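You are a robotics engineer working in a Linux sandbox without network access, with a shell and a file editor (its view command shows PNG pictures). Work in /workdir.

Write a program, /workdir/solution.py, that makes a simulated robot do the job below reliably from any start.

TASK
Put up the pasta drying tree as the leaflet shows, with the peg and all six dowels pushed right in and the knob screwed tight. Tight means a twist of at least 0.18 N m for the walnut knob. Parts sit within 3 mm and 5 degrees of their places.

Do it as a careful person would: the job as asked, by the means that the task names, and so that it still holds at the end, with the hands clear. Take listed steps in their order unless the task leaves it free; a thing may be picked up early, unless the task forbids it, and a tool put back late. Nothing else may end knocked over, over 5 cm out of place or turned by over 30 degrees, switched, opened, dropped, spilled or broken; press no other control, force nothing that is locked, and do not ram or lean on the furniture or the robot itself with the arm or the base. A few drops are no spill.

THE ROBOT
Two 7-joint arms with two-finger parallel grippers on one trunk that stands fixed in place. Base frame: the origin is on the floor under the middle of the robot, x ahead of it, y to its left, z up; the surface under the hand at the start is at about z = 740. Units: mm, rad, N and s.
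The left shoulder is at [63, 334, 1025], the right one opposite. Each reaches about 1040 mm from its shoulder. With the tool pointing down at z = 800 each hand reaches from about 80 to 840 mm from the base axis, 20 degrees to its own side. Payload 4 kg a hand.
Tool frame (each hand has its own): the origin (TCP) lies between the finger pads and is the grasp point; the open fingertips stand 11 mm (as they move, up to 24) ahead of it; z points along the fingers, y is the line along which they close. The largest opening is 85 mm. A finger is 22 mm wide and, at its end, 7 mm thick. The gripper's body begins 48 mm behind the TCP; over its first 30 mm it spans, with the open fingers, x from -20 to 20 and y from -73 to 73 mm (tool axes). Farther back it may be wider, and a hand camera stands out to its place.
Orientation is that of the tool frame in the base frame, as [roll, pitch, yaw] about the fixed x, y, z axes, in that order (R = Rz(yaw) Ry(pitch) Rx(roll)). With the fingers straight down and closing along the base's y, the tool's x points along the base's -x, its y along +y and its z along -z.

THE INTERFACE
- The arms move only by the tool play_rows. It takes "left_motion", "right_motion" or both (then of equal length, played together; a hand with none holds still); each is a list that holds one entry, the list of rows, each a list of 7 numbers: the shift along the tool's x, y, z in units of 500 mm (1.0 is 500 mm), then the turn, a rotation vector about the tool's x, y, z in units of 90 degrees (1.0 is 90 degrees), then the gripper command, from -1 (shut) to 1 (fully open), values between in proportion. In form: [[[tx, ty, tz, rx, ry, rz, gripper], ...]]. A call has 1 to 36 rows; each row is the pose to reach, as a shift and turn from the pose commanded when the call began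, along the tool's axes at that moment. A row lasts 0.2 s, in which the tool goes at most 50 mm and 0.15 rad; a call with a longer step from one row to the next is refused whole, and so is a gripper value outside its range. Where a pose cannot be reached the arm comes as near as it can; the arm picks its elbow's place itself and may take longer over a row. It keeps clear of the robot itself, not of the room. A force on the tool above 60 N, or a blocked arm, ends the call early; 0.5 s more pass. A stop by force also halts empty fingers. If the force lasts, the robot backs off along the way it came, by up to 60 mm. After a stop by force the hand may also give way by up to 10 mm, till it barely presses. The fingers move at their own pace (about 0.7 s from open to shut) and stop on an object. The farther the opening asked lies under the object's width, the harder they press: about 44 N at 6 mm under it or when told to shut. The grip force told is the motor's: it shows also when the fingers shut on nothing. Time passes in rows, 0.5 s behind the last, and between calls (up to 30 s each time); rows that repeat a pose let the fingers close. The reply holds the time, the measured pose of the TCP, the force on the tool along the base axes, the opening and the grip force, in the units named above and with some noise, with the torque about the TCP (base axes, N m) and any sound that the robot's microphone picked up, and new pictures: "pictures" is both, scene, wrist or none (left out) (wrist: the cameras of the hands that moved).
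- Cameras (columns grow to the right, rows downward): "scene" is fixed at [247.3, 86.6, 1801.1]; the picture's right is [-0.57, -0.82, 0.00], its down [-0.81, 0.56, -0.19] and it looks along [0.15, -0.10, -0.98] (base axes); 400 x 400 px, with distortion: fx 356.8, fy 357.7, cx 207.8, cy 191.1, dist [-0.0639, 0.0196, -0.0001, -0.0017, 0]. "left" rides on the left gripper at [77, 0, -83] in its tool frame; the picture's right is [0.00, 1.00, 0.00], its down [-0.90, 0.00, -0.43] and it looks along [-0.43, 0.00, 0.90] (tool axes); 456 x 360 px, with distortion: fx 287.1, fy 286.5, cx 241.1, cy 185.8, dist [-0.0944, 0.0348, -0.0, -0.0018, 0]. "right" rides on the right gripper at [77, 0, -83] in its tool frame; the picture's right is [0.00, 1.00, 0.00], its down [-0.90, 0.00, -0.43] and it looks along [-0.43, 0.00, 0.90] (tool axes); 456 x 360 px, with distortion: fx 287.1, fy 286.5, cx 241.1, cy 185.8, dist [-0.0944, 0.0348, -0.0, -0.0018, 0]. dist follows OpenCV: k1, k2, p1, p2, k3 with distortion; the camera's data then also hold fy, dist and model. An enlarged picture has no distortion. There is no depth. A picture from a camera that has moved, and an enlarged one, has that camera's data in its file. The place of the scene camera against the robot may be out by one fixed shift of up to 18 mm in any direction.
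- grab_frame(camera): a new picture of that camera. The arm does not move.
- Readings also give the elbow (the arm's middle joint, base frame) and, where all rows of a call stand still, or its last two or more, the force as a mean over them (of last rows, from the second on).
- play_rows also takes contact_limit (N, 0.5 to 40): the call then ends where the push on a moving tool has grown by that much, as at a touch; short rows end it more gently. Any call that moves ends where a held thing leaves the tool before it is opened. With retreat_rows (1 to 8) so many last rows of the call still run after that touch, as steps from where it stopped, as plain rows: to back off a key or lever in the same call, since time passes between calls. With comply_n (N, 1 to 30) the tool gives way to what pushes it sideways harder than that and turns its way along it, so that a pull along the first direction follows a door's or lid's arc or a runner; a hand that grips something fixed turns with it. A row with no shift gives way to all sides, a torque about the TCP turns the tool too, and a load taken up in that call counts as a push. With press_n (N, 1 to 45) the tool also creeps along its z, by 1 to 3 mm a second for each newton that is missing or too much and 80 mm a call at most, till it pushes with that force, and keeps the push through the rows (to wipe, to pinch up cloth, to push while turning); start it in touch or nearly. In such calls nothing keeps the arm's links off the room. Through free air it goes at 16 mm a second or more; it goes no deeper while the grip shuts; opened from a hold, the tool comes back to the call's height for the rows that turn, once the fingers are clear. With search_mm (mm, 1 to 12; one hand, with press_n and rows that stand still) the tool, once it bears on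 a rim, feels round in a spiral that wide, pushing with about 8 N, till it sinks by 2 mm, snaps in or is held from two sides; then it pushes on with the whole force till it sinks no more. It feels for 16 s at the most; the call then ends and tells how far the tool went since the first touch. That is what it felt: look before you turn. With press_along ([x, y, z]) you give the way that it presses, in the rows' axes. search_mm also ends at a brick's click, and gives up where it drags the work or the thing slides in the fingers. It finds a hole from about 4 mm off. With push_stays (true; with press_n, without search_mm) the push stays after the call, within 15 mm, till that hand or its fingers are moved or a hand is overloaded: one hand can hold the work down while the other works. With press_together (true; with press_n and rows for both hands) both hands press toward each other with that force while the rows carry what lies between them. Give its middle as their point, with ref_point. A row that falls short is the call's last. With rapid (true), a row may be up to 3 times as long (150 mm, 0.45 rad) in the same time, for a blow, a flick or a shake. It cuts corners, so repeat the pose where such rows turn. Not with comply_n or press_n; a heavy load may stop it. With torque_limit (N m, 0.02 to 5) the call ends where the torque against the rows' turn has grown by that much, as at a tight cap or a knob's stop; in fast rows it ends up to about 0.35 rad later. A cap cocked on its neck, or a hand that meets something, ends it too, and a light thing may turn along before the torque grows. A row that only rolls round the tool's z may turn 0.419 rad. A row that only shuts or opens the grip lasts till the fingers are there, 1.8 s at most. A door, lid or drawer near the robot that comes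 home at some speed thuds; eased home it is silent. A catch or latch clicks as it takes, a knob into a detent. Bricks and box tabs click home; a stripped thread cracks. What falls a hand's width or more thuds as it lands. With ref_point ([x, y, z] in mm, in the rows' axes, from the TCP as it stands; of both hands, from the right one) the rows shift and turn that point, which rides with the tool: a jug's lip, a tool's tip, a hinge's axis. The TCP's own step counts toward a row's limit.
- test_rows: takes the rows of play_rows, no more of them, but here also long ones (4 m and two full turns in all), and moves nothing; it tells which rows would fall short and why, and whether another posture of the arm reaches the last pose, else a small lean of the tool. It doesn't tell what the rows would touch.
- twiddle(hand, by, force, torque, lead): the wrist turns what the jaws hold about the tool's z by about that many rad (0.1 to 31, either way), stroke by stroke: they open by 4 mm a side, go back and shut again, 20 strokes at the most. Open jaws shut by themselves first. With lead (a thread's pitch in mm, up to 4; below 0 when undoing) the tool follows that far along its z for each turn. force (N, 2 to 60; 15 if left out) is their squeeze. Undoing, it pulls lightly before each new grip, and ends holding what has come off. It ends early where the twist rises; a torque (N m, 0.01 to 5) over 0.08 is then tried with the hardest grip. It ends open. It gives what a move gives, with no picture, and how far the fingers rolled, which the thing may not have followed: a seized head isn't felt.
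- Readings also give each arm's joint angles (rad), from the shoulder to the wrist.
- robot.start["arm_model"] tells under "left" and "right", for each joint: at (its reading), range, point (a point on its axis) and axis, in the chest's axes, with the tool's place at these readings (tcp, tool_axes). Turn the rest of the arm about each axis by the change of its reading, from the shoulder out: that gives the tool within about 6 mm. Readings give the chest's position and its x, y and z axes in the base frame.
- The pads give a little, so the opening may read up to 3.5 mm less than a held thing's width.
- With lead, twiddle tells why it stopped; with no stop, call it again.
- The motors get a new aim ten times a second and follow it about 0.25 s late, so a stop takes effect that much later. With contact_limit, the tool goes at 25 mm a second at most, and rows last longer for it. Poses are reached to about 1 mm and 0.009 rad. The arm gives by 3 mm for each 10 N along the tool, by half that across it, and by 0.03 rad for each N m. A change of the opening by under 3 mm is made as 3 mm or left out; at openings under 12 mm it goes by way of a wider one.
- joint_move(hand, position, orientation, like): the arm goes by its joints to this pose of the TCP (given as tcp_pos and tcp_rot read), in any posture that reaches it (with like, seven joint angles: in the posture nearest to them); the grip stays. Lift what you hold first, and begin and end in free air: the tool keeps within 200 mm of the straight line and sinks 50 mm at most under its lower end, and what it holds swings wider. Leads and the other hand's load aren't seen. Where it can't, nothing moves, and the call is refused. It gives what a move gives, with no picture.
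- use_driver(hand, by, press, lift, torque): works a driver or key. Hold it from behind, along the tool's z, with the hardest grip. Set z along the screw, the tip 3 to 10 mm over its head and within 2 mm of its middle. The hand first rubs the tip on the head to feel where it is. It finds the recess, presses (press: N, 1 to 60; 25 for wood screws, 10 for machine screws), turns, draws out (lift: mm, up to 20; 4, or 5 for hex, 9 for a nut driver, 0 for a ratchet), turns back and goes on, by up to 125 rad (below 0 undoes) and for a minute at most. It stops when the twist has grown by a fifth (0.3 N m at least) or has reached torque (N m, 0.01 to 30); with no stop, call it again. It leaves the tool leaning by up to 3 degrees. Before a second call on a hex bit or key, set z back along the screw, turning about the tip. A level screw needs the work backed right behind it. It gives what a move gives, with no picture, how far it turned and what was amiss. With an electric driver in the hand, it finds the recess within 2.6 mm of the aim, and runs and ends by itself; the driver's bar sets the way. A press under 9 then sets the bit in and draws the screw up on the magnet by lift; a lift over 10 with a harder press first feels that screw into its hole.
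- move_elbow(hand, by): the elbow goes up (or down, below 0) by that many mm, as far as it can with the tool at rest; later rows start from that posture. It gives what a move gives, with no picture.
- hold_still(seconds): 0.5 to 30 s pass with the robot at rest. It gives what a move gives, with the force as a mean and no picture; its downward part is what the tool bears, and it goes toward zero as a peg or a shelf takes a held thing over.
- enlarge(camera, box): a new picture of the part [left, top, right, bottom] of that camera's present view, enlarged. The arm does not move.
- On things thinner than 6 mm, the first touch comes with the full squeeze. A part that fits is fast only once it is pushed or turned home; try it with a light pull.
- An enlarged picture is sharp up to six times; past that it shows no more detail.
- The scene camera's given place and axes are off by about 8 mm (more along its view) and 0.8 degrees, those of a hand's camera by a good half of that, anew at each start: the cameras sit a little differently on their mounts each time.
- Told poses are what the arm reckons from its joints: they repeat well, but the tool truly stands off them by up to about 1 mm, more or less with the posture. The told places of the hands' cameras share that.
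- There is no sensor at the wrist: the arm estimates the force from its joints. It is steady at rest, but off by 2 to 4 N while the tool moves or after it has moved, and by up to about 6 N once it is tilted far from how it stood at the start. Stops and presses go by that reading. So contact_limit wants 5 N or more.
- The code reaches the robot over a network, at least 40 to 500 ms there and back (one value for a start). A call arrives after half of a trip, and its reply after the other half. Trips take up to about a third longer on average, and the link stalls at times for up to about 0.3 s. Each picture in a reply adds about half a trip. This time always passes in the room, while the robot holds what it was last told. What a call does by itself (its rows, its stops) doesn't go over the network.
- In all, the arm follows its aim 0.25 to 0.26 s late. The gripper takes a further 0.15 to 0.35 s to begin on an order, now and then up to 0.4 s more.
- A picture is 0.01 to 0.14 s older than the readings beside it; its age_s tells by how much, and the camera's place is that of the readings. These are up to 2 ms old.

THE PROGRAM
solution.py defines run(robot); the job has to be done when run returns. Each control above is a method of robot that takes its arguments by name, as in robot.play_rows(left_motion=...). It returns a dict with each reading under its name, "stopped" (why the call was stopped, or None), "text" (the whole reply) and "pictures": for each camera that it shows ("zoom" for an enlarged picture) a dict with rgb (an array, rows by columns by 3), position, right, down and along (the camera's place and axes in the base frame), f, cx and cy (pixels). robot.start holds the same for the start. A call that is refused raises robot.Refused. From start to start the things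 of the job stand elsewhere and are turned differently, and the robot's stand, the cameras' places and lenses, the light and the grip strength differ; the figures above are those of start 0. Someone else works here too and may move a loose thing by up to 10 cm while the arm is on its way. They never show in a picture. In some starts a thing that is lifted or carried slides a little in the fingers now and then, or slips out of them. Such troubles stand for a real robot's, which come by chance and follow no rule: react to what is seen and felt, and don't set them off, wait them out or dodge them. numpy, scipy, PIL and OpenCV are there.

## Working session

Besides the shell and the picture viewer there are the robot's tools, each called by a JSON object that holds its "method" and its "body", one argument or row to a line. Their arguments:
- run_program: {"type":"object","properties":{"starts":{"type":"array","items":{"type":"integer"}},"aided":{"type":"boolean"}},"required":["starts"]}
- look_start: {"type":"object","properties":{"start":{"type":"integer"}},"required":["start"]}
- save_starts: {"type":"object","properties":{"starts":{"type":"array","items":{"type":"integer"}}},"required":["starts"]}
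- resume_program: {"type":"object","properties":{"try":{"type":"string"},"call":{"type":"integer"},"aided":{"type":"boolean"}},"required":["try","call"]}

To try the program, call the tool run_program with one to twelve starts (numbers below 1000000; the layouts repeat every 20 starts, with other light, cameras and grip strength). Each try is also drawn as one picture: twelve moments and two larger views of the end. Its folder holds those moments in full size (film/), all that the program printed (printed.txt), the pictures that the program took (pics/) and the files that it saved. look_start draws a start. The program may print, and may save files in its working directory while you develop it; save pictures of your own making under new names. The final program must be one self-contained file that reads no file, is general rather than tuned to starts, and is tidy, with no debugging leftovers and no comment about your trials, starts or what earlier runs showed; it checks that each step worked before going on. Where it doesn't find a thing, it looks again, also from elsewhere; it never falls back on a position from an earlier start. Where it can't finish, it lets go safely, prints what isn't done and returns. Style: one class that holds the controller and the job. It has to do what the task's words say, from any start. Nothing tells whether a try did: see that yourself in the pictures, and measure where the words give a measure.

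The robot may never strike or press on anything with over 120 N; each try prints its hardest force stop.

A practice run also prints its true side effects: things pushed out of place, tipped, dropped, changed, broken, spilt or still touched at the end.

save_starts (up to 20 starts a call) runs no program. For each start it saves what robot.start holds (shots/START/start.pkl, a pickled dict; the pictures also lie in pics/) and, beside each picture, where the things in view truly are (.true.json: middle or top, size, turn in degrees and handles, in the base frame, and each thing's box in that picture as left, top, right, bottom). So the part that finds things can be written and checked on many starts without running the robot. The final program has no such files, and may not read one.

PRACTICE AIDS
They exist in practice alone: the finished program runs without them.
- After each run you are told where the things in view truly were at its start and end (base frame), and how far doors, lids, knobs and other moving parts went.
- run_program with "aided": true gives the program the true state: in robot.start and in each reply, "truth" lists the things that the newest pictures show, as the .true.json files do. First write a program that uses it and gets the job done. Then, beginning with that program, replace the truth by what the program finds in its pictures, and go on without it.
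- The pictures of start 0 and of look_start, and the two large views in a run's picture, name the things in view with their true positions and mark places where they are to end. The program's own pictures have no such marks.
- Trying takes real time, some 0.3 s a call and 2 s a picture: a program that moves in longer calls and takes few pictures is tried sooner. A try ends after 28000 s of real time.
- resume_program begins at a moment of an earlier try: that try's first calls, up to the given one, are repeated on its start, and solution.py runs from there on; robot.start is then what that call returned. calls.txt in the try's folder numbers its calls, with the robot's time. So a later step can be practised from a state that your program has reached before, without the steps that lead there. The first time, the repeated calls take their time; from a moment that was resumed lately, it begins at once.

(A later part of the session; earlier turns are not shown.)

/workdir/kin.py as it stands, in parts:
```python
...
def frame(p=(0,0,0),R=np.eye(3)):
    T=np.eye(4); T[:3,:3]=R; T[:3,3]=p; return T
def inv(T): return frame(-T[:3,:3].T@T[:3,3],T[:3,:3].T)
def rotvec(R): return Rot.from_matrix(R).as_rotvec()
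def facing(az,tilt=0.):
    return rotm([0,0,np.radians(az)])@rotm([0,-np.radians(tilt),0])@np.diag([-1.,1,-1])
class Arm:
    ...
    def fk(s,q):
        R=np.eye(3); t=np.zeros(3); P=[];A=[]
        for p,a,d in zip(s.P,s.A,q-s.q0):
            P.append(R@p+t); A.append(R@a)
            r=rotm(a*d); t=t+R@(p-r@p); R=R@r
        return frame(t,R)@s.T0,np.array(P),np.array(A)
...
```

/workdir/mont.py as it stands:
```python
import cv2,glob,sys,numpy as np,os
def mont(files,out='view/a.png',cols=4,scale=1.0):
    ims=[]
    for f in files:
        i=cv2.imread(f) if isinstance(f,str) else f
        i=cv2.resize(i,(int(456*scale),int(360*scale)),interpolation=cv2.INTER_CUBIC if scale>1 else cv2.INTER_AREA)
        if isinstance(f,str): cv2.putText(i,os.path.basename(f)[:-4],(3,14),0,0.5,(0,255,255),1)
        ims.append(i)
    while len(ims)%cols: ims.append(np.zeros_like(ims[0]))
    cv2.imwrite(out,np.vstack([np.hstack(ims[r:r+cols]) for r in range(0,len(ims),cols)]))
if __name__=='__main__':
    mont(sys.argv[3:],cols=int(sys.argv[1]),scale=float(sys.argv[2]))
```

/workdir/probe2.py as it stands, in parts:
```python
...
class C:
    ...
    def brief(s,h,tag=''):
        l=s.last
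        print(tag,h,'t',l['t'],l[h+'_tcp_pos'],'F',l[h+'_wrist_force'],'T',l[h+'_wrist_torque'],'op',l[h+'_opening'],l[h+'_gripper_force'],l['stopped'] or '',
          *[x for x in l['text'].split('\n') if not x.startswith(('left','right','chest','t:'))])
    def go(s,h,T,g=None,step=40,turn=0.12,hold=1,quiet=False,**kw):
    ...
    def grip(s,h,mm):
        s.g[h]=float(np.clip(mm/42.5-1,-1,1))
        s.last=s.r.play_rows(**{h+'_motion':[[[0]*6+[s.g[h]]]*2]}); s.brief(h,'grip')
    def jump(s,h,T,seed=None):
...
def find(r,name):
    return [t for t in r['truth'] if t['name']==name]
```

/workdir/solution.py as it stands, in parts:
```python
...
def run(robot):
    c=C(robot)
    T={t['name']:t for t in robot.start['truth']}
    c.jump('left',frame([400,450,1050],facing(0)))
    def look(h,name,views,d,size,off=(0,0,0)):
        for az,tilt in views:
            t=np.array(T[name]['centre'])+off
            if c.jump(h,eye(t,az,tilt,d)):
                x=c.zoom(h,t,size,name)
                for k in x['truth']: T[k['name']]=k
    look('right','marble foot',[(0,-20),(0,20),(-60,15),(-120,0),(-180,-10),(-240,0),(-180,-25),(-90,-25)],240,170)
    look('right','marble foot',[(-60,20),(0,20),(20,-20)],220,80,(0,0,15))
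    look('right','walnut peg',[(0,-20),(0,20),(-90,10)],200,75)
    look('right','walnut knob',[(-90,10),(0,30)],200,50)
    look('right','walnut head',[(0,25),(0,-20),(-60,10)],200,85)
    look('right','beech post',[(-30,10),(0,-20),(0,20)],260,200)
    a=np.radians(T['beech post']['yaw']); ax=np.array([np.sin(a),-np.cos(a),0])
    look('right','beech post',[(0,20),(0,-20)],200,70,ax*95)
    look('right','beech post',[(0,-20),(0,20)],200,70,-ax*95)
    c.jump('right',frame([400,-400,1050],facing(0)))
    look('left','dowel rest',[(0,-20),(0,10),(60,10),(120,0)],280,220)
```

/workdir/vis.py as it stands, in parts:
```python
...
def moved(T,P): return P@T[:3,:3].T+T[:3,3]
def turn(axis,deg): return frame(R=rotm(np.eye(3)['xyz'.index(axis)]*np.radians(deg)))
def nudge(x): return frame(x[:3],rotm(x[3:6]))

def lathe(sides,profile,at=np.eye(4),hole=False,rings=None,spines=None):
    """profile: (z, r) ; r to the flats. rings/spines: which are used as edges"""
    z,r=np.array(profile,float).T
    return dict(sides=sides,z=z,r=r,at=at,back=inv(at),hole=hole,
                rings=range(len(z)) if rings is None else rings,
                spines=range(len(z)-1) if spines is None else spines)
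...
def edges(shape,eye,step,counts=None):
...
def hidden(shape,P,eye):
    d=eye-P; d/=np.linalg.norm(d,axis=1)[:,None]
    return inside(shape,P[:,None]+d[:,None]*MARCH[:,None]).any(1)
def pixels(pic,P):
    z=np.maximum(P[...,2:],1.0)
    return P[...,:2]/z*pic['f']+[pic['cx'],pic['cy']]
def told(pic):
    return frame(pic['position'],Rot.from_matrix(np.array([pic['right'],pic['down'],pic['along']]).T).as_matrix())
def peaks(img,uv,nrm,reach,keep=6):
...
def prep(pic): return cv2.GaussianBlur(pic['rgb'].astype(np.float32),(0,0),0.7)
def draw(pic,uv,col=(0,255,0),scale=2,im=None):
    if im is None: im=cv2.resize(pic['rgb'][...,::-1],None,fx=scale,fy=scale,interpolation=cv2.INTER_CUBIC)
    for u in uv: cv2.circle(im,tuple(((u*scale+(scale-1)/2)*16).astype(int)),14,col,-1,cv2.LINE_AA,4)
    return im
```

View /workdir/view/a.png

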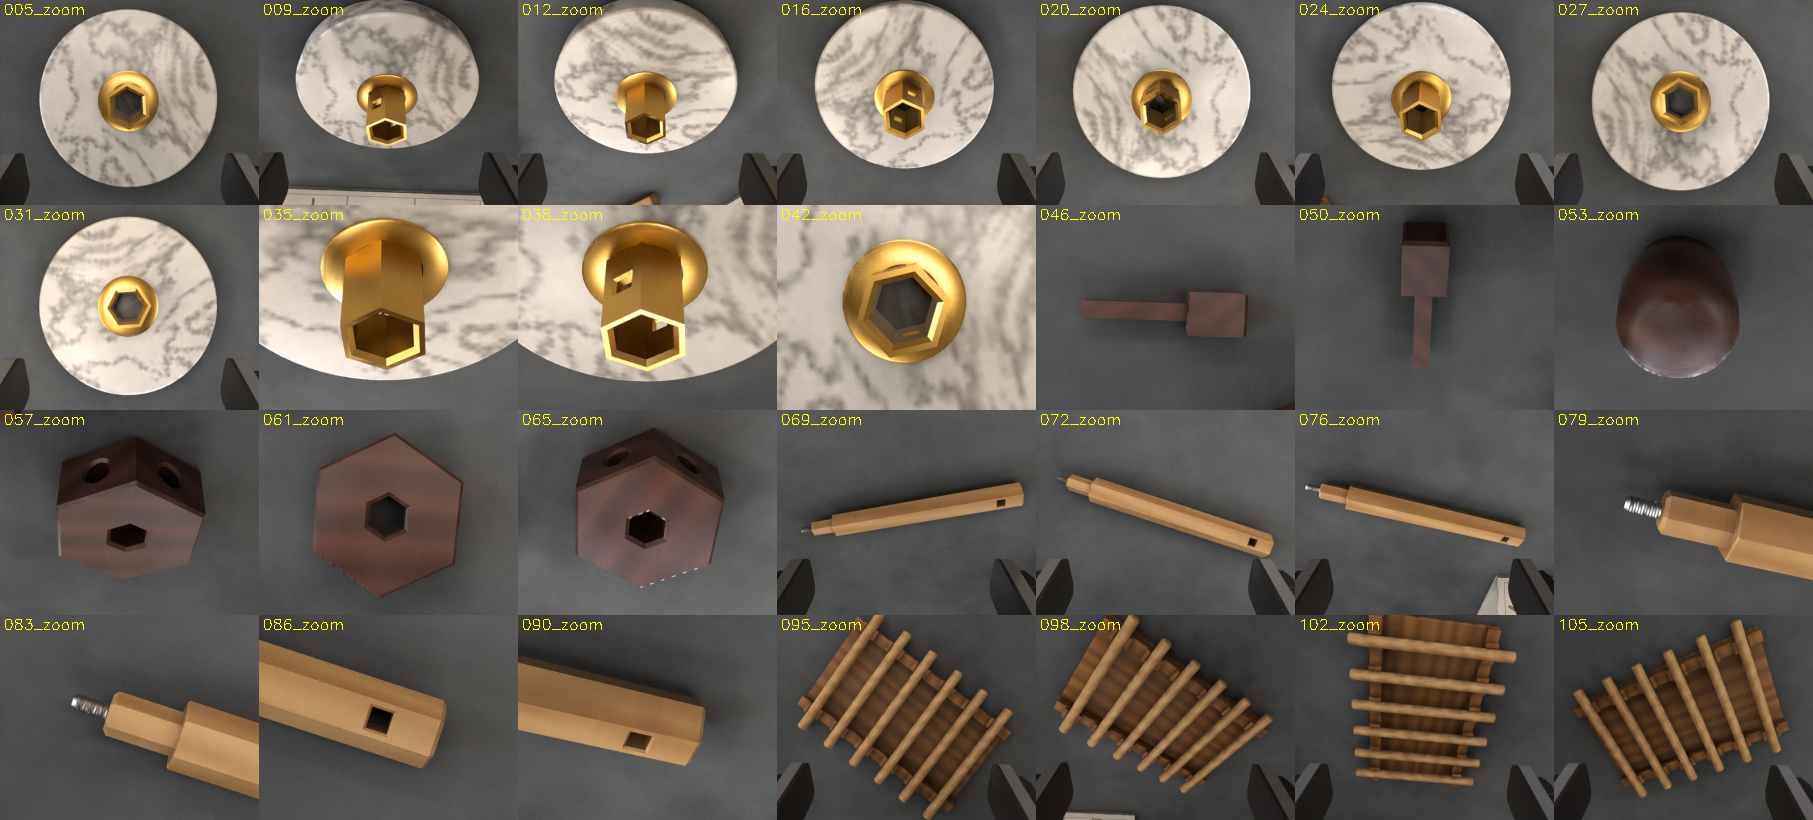

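```bash
cd /workdir; cat > dims.py <<'EOF'
import pickle,sys
from vis import *
from mont import mont
np.set_printoptions(precision=3,suppress=True,linewidth=200)
MOUNT=frame([77,0,-83],Rot.from_matrix(np.array([[0,1,0],[-0.9028,0,-0.43],[-0.43,0,0.9028]]).T).as_matrix())
def dimfit(make,dims,place,x0,sig,views,rounds=((12,5),(6,2.5),(4,1.2),(3,0.8),(3,0.6)),step=1.0,dsig=1.0,fixed=(),verbose=True):
    keys=[k for k in dims if k not in fixed]; n=len(x0)
    x=np.r_[x0,[dims[k] for k in keys]]; xp=x.copy(); S=np.r_[sig,[dsig]*len(keys)]
    shp=lambda x: make(**{**dims,**dict(zip(keys,x[n:]))})
    imgs=[prep(v['pic']) for v in views]
    for reach,s in rounds:
        JJ=[];OO=[];WW=[];UV=[]
        for vi,v in enumerate(views):
            T=place(x[:n],vi); e=inv(T)[:3,3]; sh=shp(x)
            P,D,cnt=edges(sh,e,step); ok=~hidden(sh,P,e)
            uv=pixels(v['pic'],moved(T,P)); t=pixels(v['pic'],moved(T,P+0.1*D))-uv
            ok&=(uv>6).all(1)&(uv<[450,354]).all(1)
            t/=np.linalg.norm(t,axis=1)[:,None]+1e-9; N=t[:,::-1]*[1,-1]
            J=np.zeros((len(P),len(x)))
            for k in range(len(x)):
                y=x.copy(); h=1e-4; y[k]+=h
                Pk=P if k<n else edges(shp(y),e,step,cnt)[0]
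                J[:,k]=((pixels(v['pic'],moved(place(y[:n],vi),Pk))-uv)*N).sum(1)/h
            o,w=peaks(imgs[vi],uv[ok],N[ok],reach); JJ.append(J[ok]);OO.append(o);WW.append(w);UV.append(uv[ok])
        J=np.vstack(JJ);O=np.vstack(OO);W=np.vstack(WW); d=np.zeros(len(x))
        for it in range(25):
            r=O-(J@d)[:,None]; k=W*np.exp(-r**2/2/s**2); b=k.argmax(1); i=np.arange(len(b)); w=k[i,b]
            H=J.T@(J*w[:,None])/s**2/10+np.diag(1/S**2)
            d=np.linalg.solve(H,J.T@(w*O[i,b])/s**2/10+(xp-x)/S**2)
        x=x+d
    rr=r[i,b]
    print('score %.3f rms %.3f'%(w.mean(),np.sqrt((w*rr**2).sum()/w.sum())))
    if verbose: print({k:round(float(v),2) for k,v in zip(keys,x[n:])})
    ims=[draw(v['pic'],u) for v,u in zip(views,UV)]
    return x[:n],{**dims,**dict(zip(keys,x[n:]))},ims
def foot(R=80,H=24,c=1,Rf=28,hf=2,ro=15,top=66,rm=12.5,ri=11.3,cd=2,zh=41,hw=4.5,hi=3.3):
    return [lathe(0,[(0,R),(H-c,R),(H,R-c)],rings=[1]),lathe(0,[(H,Rf),(H+hf,Rf)],rings=[0,1]),
            lathe(6,[(H,ro),(top,ro)],rings=[1]),
            lathe(6,[(H,ri),(top-cd,ri),(top,rm),(top+1,rm)],hole=True,rings=[1,2],spines=[]),
            lathe(4,[(-ro-1,hw),(-ro,hw),(-ro+1.2,hi),(ro-1.2,hi),(ro,hw),(ro+1,hw)],at=frame([0,0,zh])@turn('y',90),hole=True,rings=[1,4],spines=[])]
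import inspect
def defaults(f): return {k:float(v.default) for k,v in inspect.signature(f).parameters.items()}
if __name__=='__main__':
    D=pickle.load(open('runs/005_start7/data.pkl','rb'))
    V=[d for d in D if d['tag']=='marble foot']
    for mode in ('cam','tcp'):
        base=[told(v['pic']) if mode=='cam' else v['tcp']@MOUNT for v in V]
        place=lambda x,i: inv(base[i]@nudge(x[4:10]))@frame(x[:3])@turn('z',x[3])
        x=np.r_[507,45,740,214,np.zeros(6)]; sig=np.r_[3,3,3,2,5,5,5,.01,.01,.01]
        dm=defaults(foot)
        x,dm,ims=dimfit(foot,dm,place,x,sig,V,rounds=((25,12),(15,6),(8,3)),fixed=list(dm),step=2)
        x,dm,ims=dimfit(foot,dm,place,x,sig,V,fixed=['top','ri','hi'][0:1],step=1.5)
        print(mode,x)
        if mode=='cam': mont([ims[i] for i in (1,3,8,9,10,4)],cols=3,scale=1.4)
EOF
time python3 dims.py
```

```text
score 0.868 rms 1.261
{}
score 0.682 rms 0.401
{'R': 79.88, 'H': 25.83, 'c': 1.97, 'Rf': 26.95, 'hf': 1.46, 'ro': 15.54, 'rm': 13.22, 'ri': 11.25, 'cd': 2.14, 'zh': 40.14, 'hw': 4.91, 'hi': 3.3}
cam [506.437  45.828 742.054 213.893   2.426   0.072  -3.573  -0.003  -0.     -0.002]
score 0.868 rms 1.256
{}
score 0.662 rms 0.413
{'R': 80.61, 'H': 25.31, 'c': 1.95, 'Rf': 27.2, 'hf': 1.51, 'ro': 15.69, 'rm': 13.34, 'ri': 11.34, 'cd': 2.19, 'zh': 40.08, 'hw': 4.87, 'hi': 3.3}
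tcp [507.21   45.942 741.494 213.634   3.468   0.955  -5.822   0.     -0.004   0.003]
real	0m5.444s
user	0m6.826s
sys	0m0.132s
```

View /workdir/view/a.png

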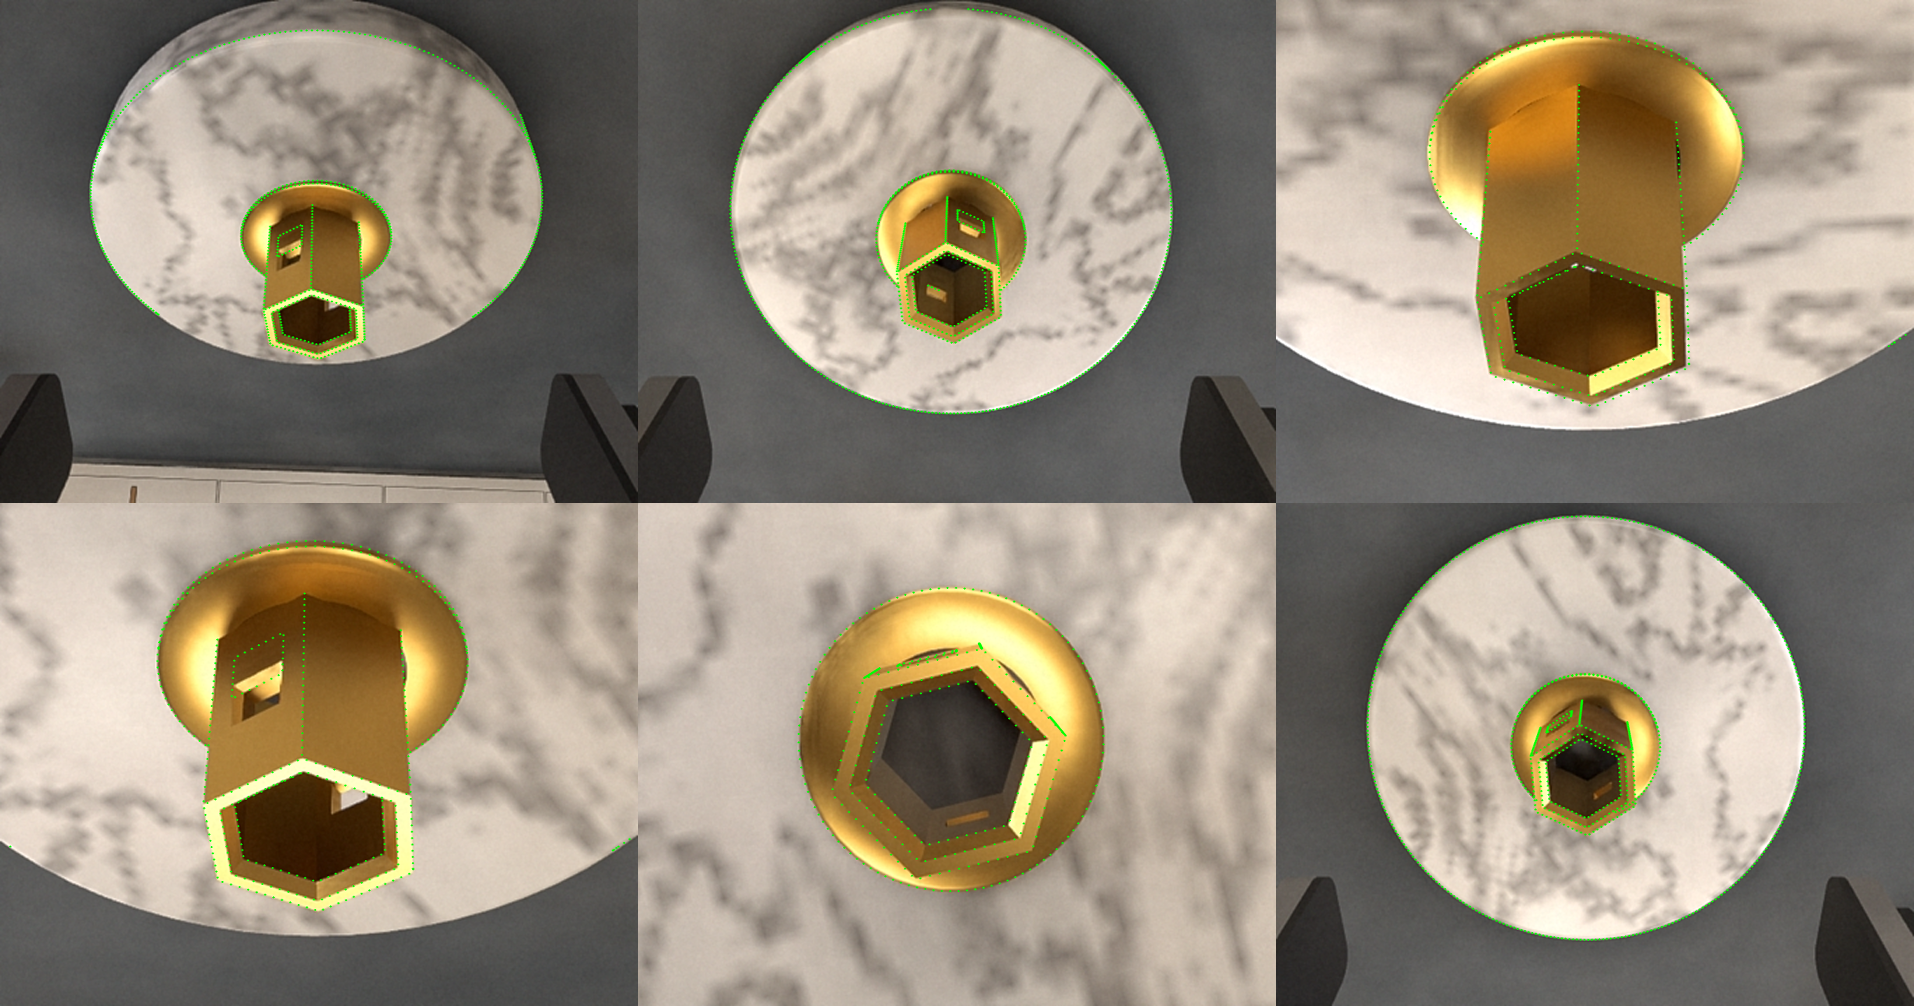

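```bash
cd /workdir; cat > d1.py <<'EOF'
from dims import *
from scipy.optimize import least_squares
D=pickle.load(open('runs/005_start7/data.pkl','rb'))
V=[d for d in D if d['tag']=='marble foot']
base=[told(v['pic']) for v in V]
x0=np.array([506.437,45.828,742.054,213.893,2.426,0.072,-3.573,-0.003,-0.,-0.002])
T0=[inv(b@nudge(x0[4:10]))@frame(x0[:3])@turn('z',x0[3]) for b in base]
place=lambda x,i: T0[i]@frame([0,0,50])@nudge(x[6*i:6*i+6])@frame([0,0,-50])
dm=dict(defaults(foot),H=26,c=2,Rf=27,hf=1.5,ro=15.5,rm=13.2,ri=11.25,zh=46,hw=4.9)
x,dm,ims=dimfit(foot,dm,place,np.zeros(6*len(V)),np.tile([2,2,2,.005,.005,.005],len(V)),V,fixed=['top','R','hi'],step=1.5,rounds=((6,2.5),(4,1.2),(3,0.8),(3,0.6),(3,0.6)))
Ts=[place(x,i) for i in range(len(V))]
for mode in ('cam','tcp'):
    base=[told(v['pic']) if mode=='cam' else v['tcp']@MOUNT for v in V]
    def res(y):
        o=[]
        for b,T in zip(base,Ts):
            W=b@nudge(y[4:10])@T@frame([0,0,50]); F=frame(y[:3]+[0,0,50])@turn('z',y[3])
            o.append(np.r_[W[:3,3]-F[:3,3],rotvec(W[:3,:3]@F[:3,:3].T)*200])
        return np.array(o)
    s=least_squares(lambda y:res(y).ravel(),x0); print(mode,s.x,s.x[7:]*57.3); print(res(s.x).std(0))
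    if mode=='cam': print(res(s.x))
    def res2(y): return res(np.r_[y[:2],740,y[3:]])
    s=least_squares(lambda y:res2(y).ravel(),x0); print(mode,'z fixed',s.x,s.x[7:]*57.3); print(res2(s.x).std(0))
pickle.dump(x0,open('he7.pkl','wb'))
EOF
time python3 d1.py
```

```text
score 0.863 rms 0.233
{'H': 25.8, 'c': 1.9, 'Rf': 27.0, 'hf': 1.42, 'ro': 15.53, 'rm': 13.26, 'ri': 11.23, 'cd': 2.09, 'zh': 46.79, 'hw': 4.82}
cam [506.455  45.758 741.772 213.842   2.365  -0.267  -3.637  -0.003   0.     -0.002] [-0.193  0.001 -0.128]
[0.272 0.152 0.177 0.186 0.21  0.144]
[[-0.056  0.206 -0.241  0.511 -0.033  0.045]
 [-0.108 -0.141  0.296  0.204 -0.451  0.047]
 [-0.352 -0.105 -0.031  0.07   0.018 -0.025]
 [ 0.236  0.044  0.111  0.382 -0.228 -0.039]
 [-0.031  0.136 -0.102  0.487 -0.541  0.062]
 [ 0.039  0.267  0.035  0.591 -0.491  0.205]
 [ 0.024 -0.018 -0.193  0.323 -0.368  0.154]
 [ 0.697 -0.146  0.054  0.496 -0.287  0.159]
 [-0.29  -0.258 -0.248  0.042 -0.054 -0.238]
 [ 0.046 -0.02   0.054  0.269 -0.657 -0.157]
 [-0.205  0.035  0.266  0.583 -0.318 -0.214]]
cam z fixed [ 506.622   45.709 3516.025  213.842    2.394   -0.906   -2.058   -0.003    0.      -0.002] [-0.193  0.001 -0.128]
[0.457 0.359 0.183 0.186 0.21  0.144]
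tcp [507.27   45.763 740.596 213.792   2.379  -0.203  -3.404  -0.004  -0.     -0.001] [-0.209 -0.007 -0.04 ]
[0.264 0.207 0.162 0.197 0.21  0.198]
tcp z fixed [ 507.326   45.746 -182.604  213.792    2.389   -0.418   -2.872   -0.004   -0.      -0.001] [-0.209 -0.007 -0.04 ]
[0.31  0.209 0.163 0.197 0.21  0.198]
real	0m2.675s
user	0m3.567s
sys	0m0.131s
```

```bash
cd /workdir; cat > d2.py <<'EOF'
from dims import *
D=pickle.load(open('runs/005_start7/data.pkl','rb'))
HE=MOUNT@nudge(np.array([2.379,-0.203,-3.404,-0.00365,-0.0001,-0.0007]))
def run(tag,make,T,first=((25,12),(15,6),(8,3)),fixed=(),he=HE,sel=None,free=3,**kw):
    V=[d for d in D if d['tag']==tag]
    if sel: V=[V[i] for i in sel]
    base=[v['tcp']@he for v in V]
    place=lambda x,i: inv(base[i])@frame(x[6+3*i:9+3*i])@T@nudge(x[:6])
    dm=defaults(make); x=np.zeros(6+3*len(V)); sig=np.r_[[free]*3,.02,.02,.02,[.25]*3*len(V)]
    x,dm,ims=dimfit(make,dm,place,x,sig,V,rounds=first,fixed=list(dm),verbose=False)
    x,dm,ims=dimfit(make,dm,place,x,sig,V,fixed=fixed,step=.8,**kw)
    W=T@nudge(x[:6]); print(tag,W[:3,3],W[:3,2],x[6:])
    return ims
def peg(h=8,L=22,c=.8,s=3,S=40,ct=1):
    return [lathe(4,[(-L,h-c),(-L+c,h),(0,h)]),lathe(4,[(0,s),(S-ct,s),(S,s-ct)])]
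def head(a=29,H=26,c=1,rm=8.8,ri=7.25,cd=1.6,zh=13,dm=6.6,di=5.2,dd=1.4):
    return [lathe(6,[(0,a-c),(c,a),(H-c,a),(H,a-c)]),lathe(6,[(-1,rm),(0,rm),(cd,ri),(H-cd,ri),(H,rm),(H+1,rm)],hole=True,rings=[3,4],spines=[])]+\
      [lathe(0,[(12,di),(a-dd,di),(a,dm),(a+1,dm)],at=frame([0,0,zh])@turn('z',60*k)@turn('y',90),hole=True,rings=[1,2],spines=[]) for k in range(6)]
def post(a=11,c=1.5,L=190,c2=.8,t=7,T=215,ct=1.5,s=2.5,S=228,zh=21,hw=4.4,hi=3.4):
    return [lathe(6,[(0,a-c),(c,a),(L-c2,a),(L,a-c2)]),lathe(6,[(L,t),(T-ct,t),(T,t-ct)]),lathe(0,[(T,s),(S,s)],rings=[1]),
       lathe(4,[(-a-1,hw),(-a,hw),(-a+1,hi),(a-1,hi),(a,hw),(a+1,hw)],at=frame([0,0,zh])@turn('y',90),hole=True,rings=[1,2,3,4],spines=[])]
def knob(r0=12,z1=3,r1=12,z2=7,r=15,z3=21,r4=13,z4=25.5,r5=8,z5=28,H=29):
    return [lathe(0,[(0,r0),(z1,r1),(z2,r),(z3,r),(z4,r4),(z5,r5),(H,0)],rings=[0,2,3,4])]
ims=[]
a=np.radians(178+90); ax=np.array([np.cos(a),np.sin(a),0])
print(ax)
ims+=run('walnut peg',peg,frame(np.array([331,-193,748.6])+ax*-9)@turn('z',268)@turn('y',90))
ims+=run('walnut head',head,frame([393,-126,740.6])@turn('z',175+30))
a=np.radians(-18-90); ax=np.array([np.cos(a),np.sin(a),0])
ims+=run('beech post',post,frame(np.array([582,-229,751.6])-ax*114)@turn('z',-108)@turn('y',90))[3:]
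ims+=run('walnut knob',knob,frame([404,-261,740.6]))
mont(ims,cols=4,scale=1.05)
EOF
time python3 d2.py
```

```text
[-0.035 -0.999  0.   ]
score 0.813 rms 1.140
score 0.765 rms 0.190
{'h': 8.04, 'L': 21.51, 'c': 1.21, 's': 3.24, 'S': 40.45, 'ct': 1.33}
walnut peg [ 332.758 -182.531  748.263] [-0.035 -0.999  0.   ] [ 0.054  0.014  0.009 -0.044 -0.004 -0.011]
score 0.873 rms 0.601
score 0.823 rms 0.190
{'a': 29.04, 'H': 26.14, 'c': 1.2, 'rm': 8.78, 'ri': 7.24, 'cd': 1.51, 'zh': 13.04, 'dm': 6.37, 'di': 5.1, 'dd': 1.22}
walnut head [ 393.961 -124.554  740.249] [-0.001 -0.001  1.   ] [ 0.001 -0.035 -0.01  -0.133  0.053  0.016  0.139 -0.007 -0.008]
score 0.946 rms 0.585
score 0.861 rms 0.224
{'a': 11.03, 'c': 1.51, 'L': 189.89, 'c2': 0.61, 't': 7.05, 'T': 215.35, 'ct': 1.54, 's': 2.75, 'S': 227.86, 'zh': 20.95, 'hw': 4.55, 'hi': 3.74}
beech post [ 618.085 -120.124  752.286] [-0.311 -0.95  -0.002] [ 0.125  0.33  -0.157 -0.113 -0.067 -0.015  0.016  0.024  0.038  0.177 -0.575  0.28  -0.106 -0.109  0.029 -0.008  0.192 -0.045 -0.085  0.208 -0.126]
score 0.613 rms 1.285
score 0.500 rms 0.331
{'r0': 12.09, 'z1': 3.0, 'r1': 12.0, 'z2': 7.31, 'r': 14.88, 'z3': 21.62, 'r4': 13.53, 'z4': 25.12, 'r5': 8.0, 'z5': 28.0, 'H': 29.0}
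walnut knob [ 404.83  -259.754  742.094] [-0.002 -0.011  1.   ] [0.006 0.009 0.01 ]
real	0m4.681s
user	0m6.359s
sys	0m0.160s
```

View /workdir/view/a.png

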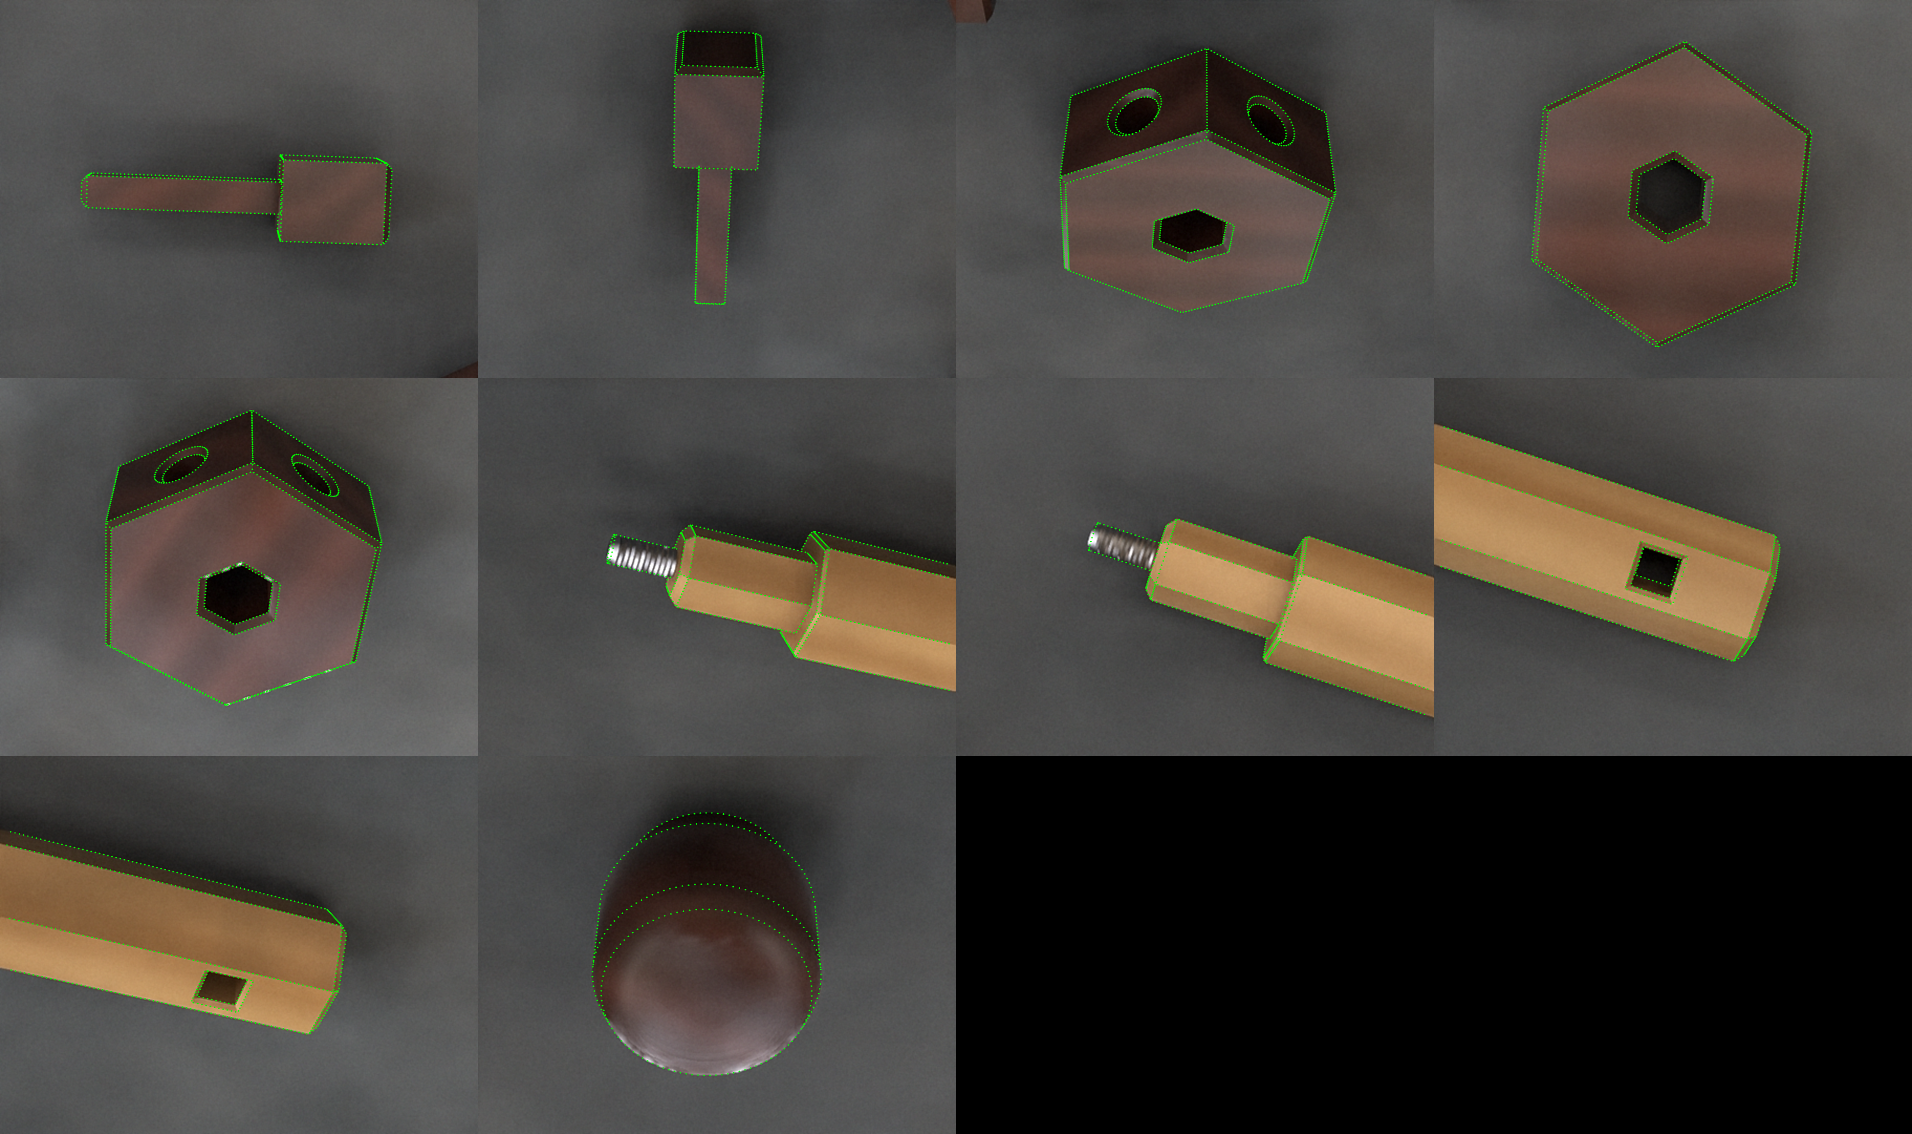

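```bash
cd /workdir
cat kin.py probe2.py > solution.py; cat >> solution.py <<'EOF'
def run(robot):
    c=C(robot); h='right'
    for s in ('left','right'):
        F,P,A=c.arm[s].fk(np.zeros(7)); print(F.round(2),P.round(1),A.round(2))
    c.jump('left',frame([400,450,1050],facing(0)))
    for op in (85,58,30,10):
        c.grip(h,op)
        c.jump(h,frame([500,-400,785],facing(0)))
        c.go(h,frame([500,-400,740],facing(0)),step=2,contact_limit=6)
        c.last=robot.hold_still(seconds=1); c.brief(h)
        c.go(h,frame([500,-400,800],facing(0)),quiet=True)
    c.grip(h,85)
    c.jump(h,frame([500,-200,900],facing(0)))
    p=np.array([507,45,0.]); yaw=124-120
    for z in (900,850,810):
        c.go(h,frame(p+[0,0,z],facing(yaw)),quiet=True)
        f=find(robot.grab_frame(camera=h),'marble foot')[0]; print(f['centre'],f['yaw']); p[:2]=f['centre'][:2]; yaw=(f['yaw']+30)%60-30
    c.go(h,frame(p+[0,0,808],facing(yaw)))
    c.grip(h,0)
    c.last=robot.hold_still(seconds=1); c.brief(h)
    c.go(h,frame(p+[0,0,808],facing(yaw-30)),hold=0);
    c.last=robot.hold_still(seconds=1); c.brief(h)
    c.go(h,frame(p+[0,20,808],facing(yaw-30)),hold=0,step=4); 
    c.last=robot.hold_still(seconds=1); c.brief(h)
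    c.go(h,frame(p+[0,20,825],facing(yaw-30)),step=4); 
    c.last=robot.hold_still(seconds=1); c.brief(h)
    c.go(h,frame(p+[-60,60,825],facing(yaw-100)),step=20); 
    c.go(h,frame(p+[-60,60,808],facing(yaw-100)),step=4); 
    c.grip(h,85)
    c.go(h,frame(p+[-60,60,900],facing(yaw-100)))
    robot.grab_frame(camera=h)
EOF
```

```text
(no output)
```

{"method": "run_program", "body": {
  "starts": [7],
  "aided": true
}}

```text
start 7: the program ran to its end; ended at 74 s after 43 calls; force stops 0; side effects: none; picture: runs/006_start7/film.png
truly, at the start (base frame, mm): marble foot middle [507.0, 45.0, 773.0], turned 124.0 degrees; beech post middle [582.0, -229.0, 751.0], turned -18.0 degrees; walnut peg middle [331.0, -193.0, 748.0], turned 178.0 degrees; walnut head middle [393.0, -126.0, 753.0], turned 175.0 degrees; beech dowel middle [601.0, 411.0, 761.0], turned -36.0 degrees; beech dowel middle [581.0, 384.0, 761.0], turned -36.0 degrees; beech dowel middle [561.0, 356.0, 761.0], turned -36.0 degrees; beech dowel middle [541.0, 329.0, 761.0], turned -36.0 degrees; beech dowel middle [521.0, 301.0, 761.0], turned -36.0 degrees; beech dowel middle [501.0, 274.0, 761.0], turned -36.0 degrees; walnut knob middle [404.0, -261.0, 754.0], turned -126.0 degrees; dowel rest middle [551.0, 342.0, 750.0], turned -126.0 degrees; leaflet middle [827.0, 79.0, 873.0], turned -94.0 degrees
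truly, at the end (base frame, mm): marble foot middle [447.0, 105.0, 773.0], turned 24.0 degrees; beech post middle [582.0, -229.0, 751.0], turned -18.0 degrees; walnut peg middle [331.0, -193.0, 748.0], turned 178.0 degrees; walnut head middle [393.0, -126.0, 753.0], turned 175.0 degrees; beech dowel middle [601.0, 411.0, 761.0], turned -36.0 degrees; beech dowel middle [581.0, 384.0, 761.0], turned -36.0 degrees; beech dowel middle [561.0, 356.0, 761.0], turned -36.0 degrees; beech dowel middle [541.0, 329.0, 761.0], turned -36.0 degrees; beech dowel middle [521.0, 301.0, 761.0], turned -36.0 degrees; beech dowel middle [501.0, 274.0, 761.0], turned -36.0 degrees; walnut knob middle [404.0, -261.0, 754.0], turned -126.0 degrees; dowel rest middle [551.0, 342.0, 750.0], turned -126.0 degrees; leaflet middle [827.0, 79.0, 873.0], turned -94.0 degrees
d in row 13 (right hand): the force on the tool changed by as much as was asked; the commanded pose now lies on the row's line, as far along as the tool got
 right t 29.6 [499.5, -400.2, 764.1] F [1.9, -0.8, 1.7] T [0.17, 0.15, 0.24] op 30.0 0.0 
grip right t 32.1 [500.3, -399.8, 800.2] F [1.3, -0.1, -0.1] T [0.08, -0.01, -0.09] op 10.0 0.0 
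jump right 1.0s err 0.6 0.004 [-0.61  0.82 -0.7   1.83  0.74  0.78  2.65] dq 0.01 
go err 25.0 0.002 right t 36.5 [499.9, -400.0, 765.0] F [1.0, -1.4, 3.4] T [0.3, 0.17, 0.23] op 10.4 0.1 stopped in row 14 (right hand): the force on the tool changed by as much as was asked; the commanded pose now lies on the row's line, as far along as the tool got stopped in row 14 (right hand): the force on the tool changed by as much as was asked; the commanded pose now lies on the row's line, as far along as the tool got
 right t 38.2 [500.2, -400.2, 765.0] F [1.5, -1.4, 2.7] T [0.3, 0.17, 0.22] op 10.4 0.2 
grip right t 41.1 [499.8, -400.3, 800.0] F [2.1, 1.0, 0.1] T [-0.16, 0.02, -0.02] op 85.2 0.0 
jump right 2.5s err 0.7 0.003 [-0.07  0.57 -0.54  1.67  0.34  0.99  2.55] dq 0.01 
[507.0, 45.0, 773.0] 124.0
[507.0, 45.0, 773.0] 124.0
[507.0, 45.0, 773.0] 124.0
go err 0.5 0.002 right t 50.0 [507.4, 44.8, 808.3] F [1.1, 0.8, 2.0] T [-0.18, -0.1, 0.1] op 85.2 0.2 
grip right t 51.9 [507.4, 45.4, 808.3] F [1.7, 2.2, 2.2] T [-0.1, -0.09, -0.05] op 30.8 39.3 
 right t 53.5 [507.4, 45.4, 808.3] F [1.4, 2.9, 2.0] T [-0.03, -0.2, -0.25] op 30.8 38.5 
go err 2.9 0.012 right t 55.1 [507.0, 44.4, 805.2] F [1.2, -1.4, 1.8] T [-0.01, -0.01, 0.38] op 32.0 37.6 
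 right t 56.8 [506.9, 44.5, 805.7] F [1.3, -0.9, -1.3] T [0.24, 0.07, 0.24] op 30.8 38.6 
go err 2.6 0.008 right t 58.6 [506.2, 65.4, 805.6] F [2.2, -1.2, -5.7] T [0.09, 0.05, 0.04] op 30.8 38.9 
 right t 60.3 [506.5, 64.8, 805.6] F [1.7, -1.2, -4.4] T [0.01, 0.14, -0.01] op 30.8 39.1 
go err 4.9 0.005 right t 62.9 [507.2, 65.8, 829.8] F [1.9, -0.4, -14.7] T [0.01, 0.07, -0.05] op 30.8 38.9 
 right t 64.6 [507.7, 65.3, 830.2] F [2.0, -0.4, -15.0] T [-0.03, 0.08, 0.01] op 30.8 38.9 
go err 0.6 0.006 right t 67.6 [447.5, 104.9, 825.4] F [2.6, 0.0, -15.7] T [0.03, 0.22, 0.12] op 30.8 39.1 
go err 0.9 0.003 right t 69.5 [446.6, 105.6, 807.5] F [1.1, 0.4, -13.0] T [-0.05, -0.08, 0.19] op 30.8 38.3 
grip right t 72.3 [446.5, 104.7, 806.6] F [2.2, 0.4, 2.3] T [-0.1, 0.14, 0.09] op 85.2 0.1 
go err 1.2 0.006 right t 73.8 [446.8, 105.4, 901.1] F [1.1, 0.4, 1.7] T [0.03, -0.05, 0.03] op 85.2 0.0
```

```bash
cd /workdir; head -62 runs/006_start7/printed.txt | cut -c1-250
```

```text
[[-1.00000e+00  0.00000e+00 -0.00000e+00  5.99000e+01]
 [-0.00000e+00 -1.00000e+00  0.00000e+00  3.28700e+02]
 [-0.00000e+00  0.00000e+00  1.00000e+00  2.06948e+03]
 [ 0.00000e+00  0.00000e+00  0.00000e+00  1.00000e+00]] [[  59.9  330.   896.5]
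 [  59.9  335.4 1024.9]
 [  59.9  341.7 1235.2]
 [  59.9  335.4 1445.7]
 [  59.9  329.  1654.1]
 [  59.9  328.9 1760. ]
 [  59.9  328.7 1927.4]] [[ 0.  0. -1.]
 [-0.  1.  0.]
 [-0. -0.  1.]
 [ 0.  1. -0.]
 [ 0.  0.  1.]
 [-0.  1. -0.]
 [-0.  0.  1.]]
[[-1.00000e+00  0.00000e+00 -0.00000e+00  5.97000e+01]
 [-0.00000e+00 -1.00000e+00  0.00000e+00 -3.28560e+02]
 [-0.00000e+00  0.00000e+00  1.00000e+00  2.06949e+03]
 [ 0.00000e+00  0.00000e+00  0.00000e+00  1.00000e+00]] [[  59.9 -330.   896.5]
 [  59.9 -335.3 1024.9]
 [  59.9 -341.8 1235.3]
 [  59.8 -335.4 1445.6]
 [  59.8 -329.  1654.1]
 [  59.8 -328.8 1760. ]
 [  59.7 -328.6 1927.5]] [[ 0.  0.  1.]
 [-0.  1.  0.]
 [ 0. -0. -1.]
 [-0.  1. -0.]
 [ 0.  0. -1.]
 [-0.  1. -0.]
 [ 0. -0. -1.]]
jump left 1.8s err 0.5 0.003 [ 1.74 -0.67  1.38  1.73  0.66  1.56  2.73] dq 0.02 
grip right t 2.8 [533.7, -102.7, 1016.7] F [2.0, -0.1, 0.2] T [-0.02, 0.27, -0.03] op 85.2 0.1 
jump right 2.8s err 0.2 0.003 [-0.61  0.82 -0.7   1.83  0.73  0.78  2.65] dq 0.01 
go err 11.5 0.002 right t 10.1 [499.7, -400.2, 751.5] F [1.1, 0.3, 3.3] T [0.01, 0.1, 0.09] op 85.2 0.5 stopped in row 19 (right hand): the force on the tool changed by as much as was asked; the commanded pose now lies on the row's line, as far along
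 right t 11.7 [499.9, -400.2, 751.5] F [1.3, 0.5, 3.0] T [0.01, 0.09, 0.08] op 85.2 0.3 
grip right t 14.4 [499.9, -399.8, 799.8] F [2.4, 0.6, -0.2] T [-0.02, 0.1, 0.02] op 58.0 0.0 
jump right 1.0s err 0.2 0.004 [-0.61  0.82 -0.7   1.83  0.74  0.78  2.65] dq 0.01 
go err 19.8 0.006 right t 19.3 [500.1, -400.5, 759.8] F [-0.1, -0.2, 3.5] T [-0.1, -0.19, 0.13] op 58.4 0.4 stopped in row 16 (right hand): the force on the tool changed by as much as was asked; the commanded pose now lies on the row's line, as far a
 right t 20.9 [500.3, -400.4, 759.8] F [0.1, 0.2, 2.9] T [-0.11, -0.18, 0.13] op 58.4 0.5 
grip right t 23.8 [500.3, -399.1, 799.8] F [1.6, 0.1, 0.8] T [0.01, 0.11, 0.02] op 30.0 0.1 
jump right 1.0s err 0.5 0.004 [-0.61  0.82 -0.7   1.83  0.74  0.78  2.65] dq 0.01 
go err 24.1 0.004 right t 28.0 [499.4, -400.2, 764.1] F [2.1, -0.1, 3.7] T [0.1, 0.24, 0.22] op 30.0 0.1 stopped in row 13 (right hand): the force on the tool changed by as much as was asked; the commanded pose now lies on the row's line, as far alon
 right t 29.6 [499.5, -400.2, 764.1] F [1.9, -0.8, 1.7] T [0.17, 0.15, 0.24] op 30.0 0.0 
grip right t 32.1 [500.3, -399.8, 800.2] F [1.3, -0.1, -0.1] T [0.08, -0.01, -0.09] op 10.0 0.0 
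jump right 1.0s err 0.6 0.004 [-0.61  0.82 -0.7   1.83  0.74  0.78  2.65] dq 0.01 
go err 25.0 0.002 right t 36.5 [499.9, -400.0, 765.0] F [1.0, -1.4, 3.4] T [0.3, 0.17, 0.23] op 10.4 0.1 stopped in row 14 (right hand): the force on the tool changed by as much as was asked; the commanded pose now lies on the row's line, as far alon
 right t 38.2 [500.2, -400.2, 765.0] F [1.5, -1.4, 2.7] T [0.3, 0.17, 0.22] op 10.4 0.2 
grip right t 41.1 [499.8, -400.3, 800.0] F [2.1, 1.0, 0.1] T [-0.16, 0.02, -0.02] op 85.2 0.0 
jump right 2.5s err 0.7 0.003 [-0.07  0.57 -0.54  1.67  0.34  0.99  2.55] dq 0.01 
[507.0, 45.0, 773.0] 124.0
[507.0, 45.0, 773.0] 124.0
[507.0, 45.0, 773.0] 124.0
go err 0.5 0.002 right t 50.0 [507.4, 44.8, 808.3] F [1.1, 0.8, 2.0] T [-0.18, -0.1, 0.1] op 85.2 0.2 
grip right t 51.9 [507.4, 45.4, 808.3] F [1.7, 2.2, 2.2] T [-0.1, -0.09, -0.05] op 30.8 39.3 
 right t 53.5 [507.4, 45.4, 808.3] F [1.4, 2.9, 2.0] T [-0.03, -0.2, -0.25] op 30.8 38.5 
go err 2.9 0.012 right t 55.1 [507.0, 44.4, 805.2] F [1.2, -1.4, 1.8] T [-0.01, -0.01, 0.38] op 32.0 37.6 
 right t 56.8 [506.9, 44.5, 805.7] F [1.3, -0.9, -1.3] T [0.24, 0.07, 0.24] op 30.8 38.6 
go err 2.6 0.008 right t 58.6 [506.2, 65.4, 805.6] F [2.2, -1.2, -5.7] T [0.09, 0.05, 0.04] op 30.8 38.9 
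 right t 60.3 [506.5, 64.8, 805.6] F [1.7, -1.2, -4.4] T [0.01, 0.14, -0.01] op 30.8 39.1 
go err 4.9 0.005 right t 62.9 [507.2, 65.8, 829.8] F [1.9, -0.4, -14.7] T [0.01, 0.07, -0.05] op 30.8 38.9 
```

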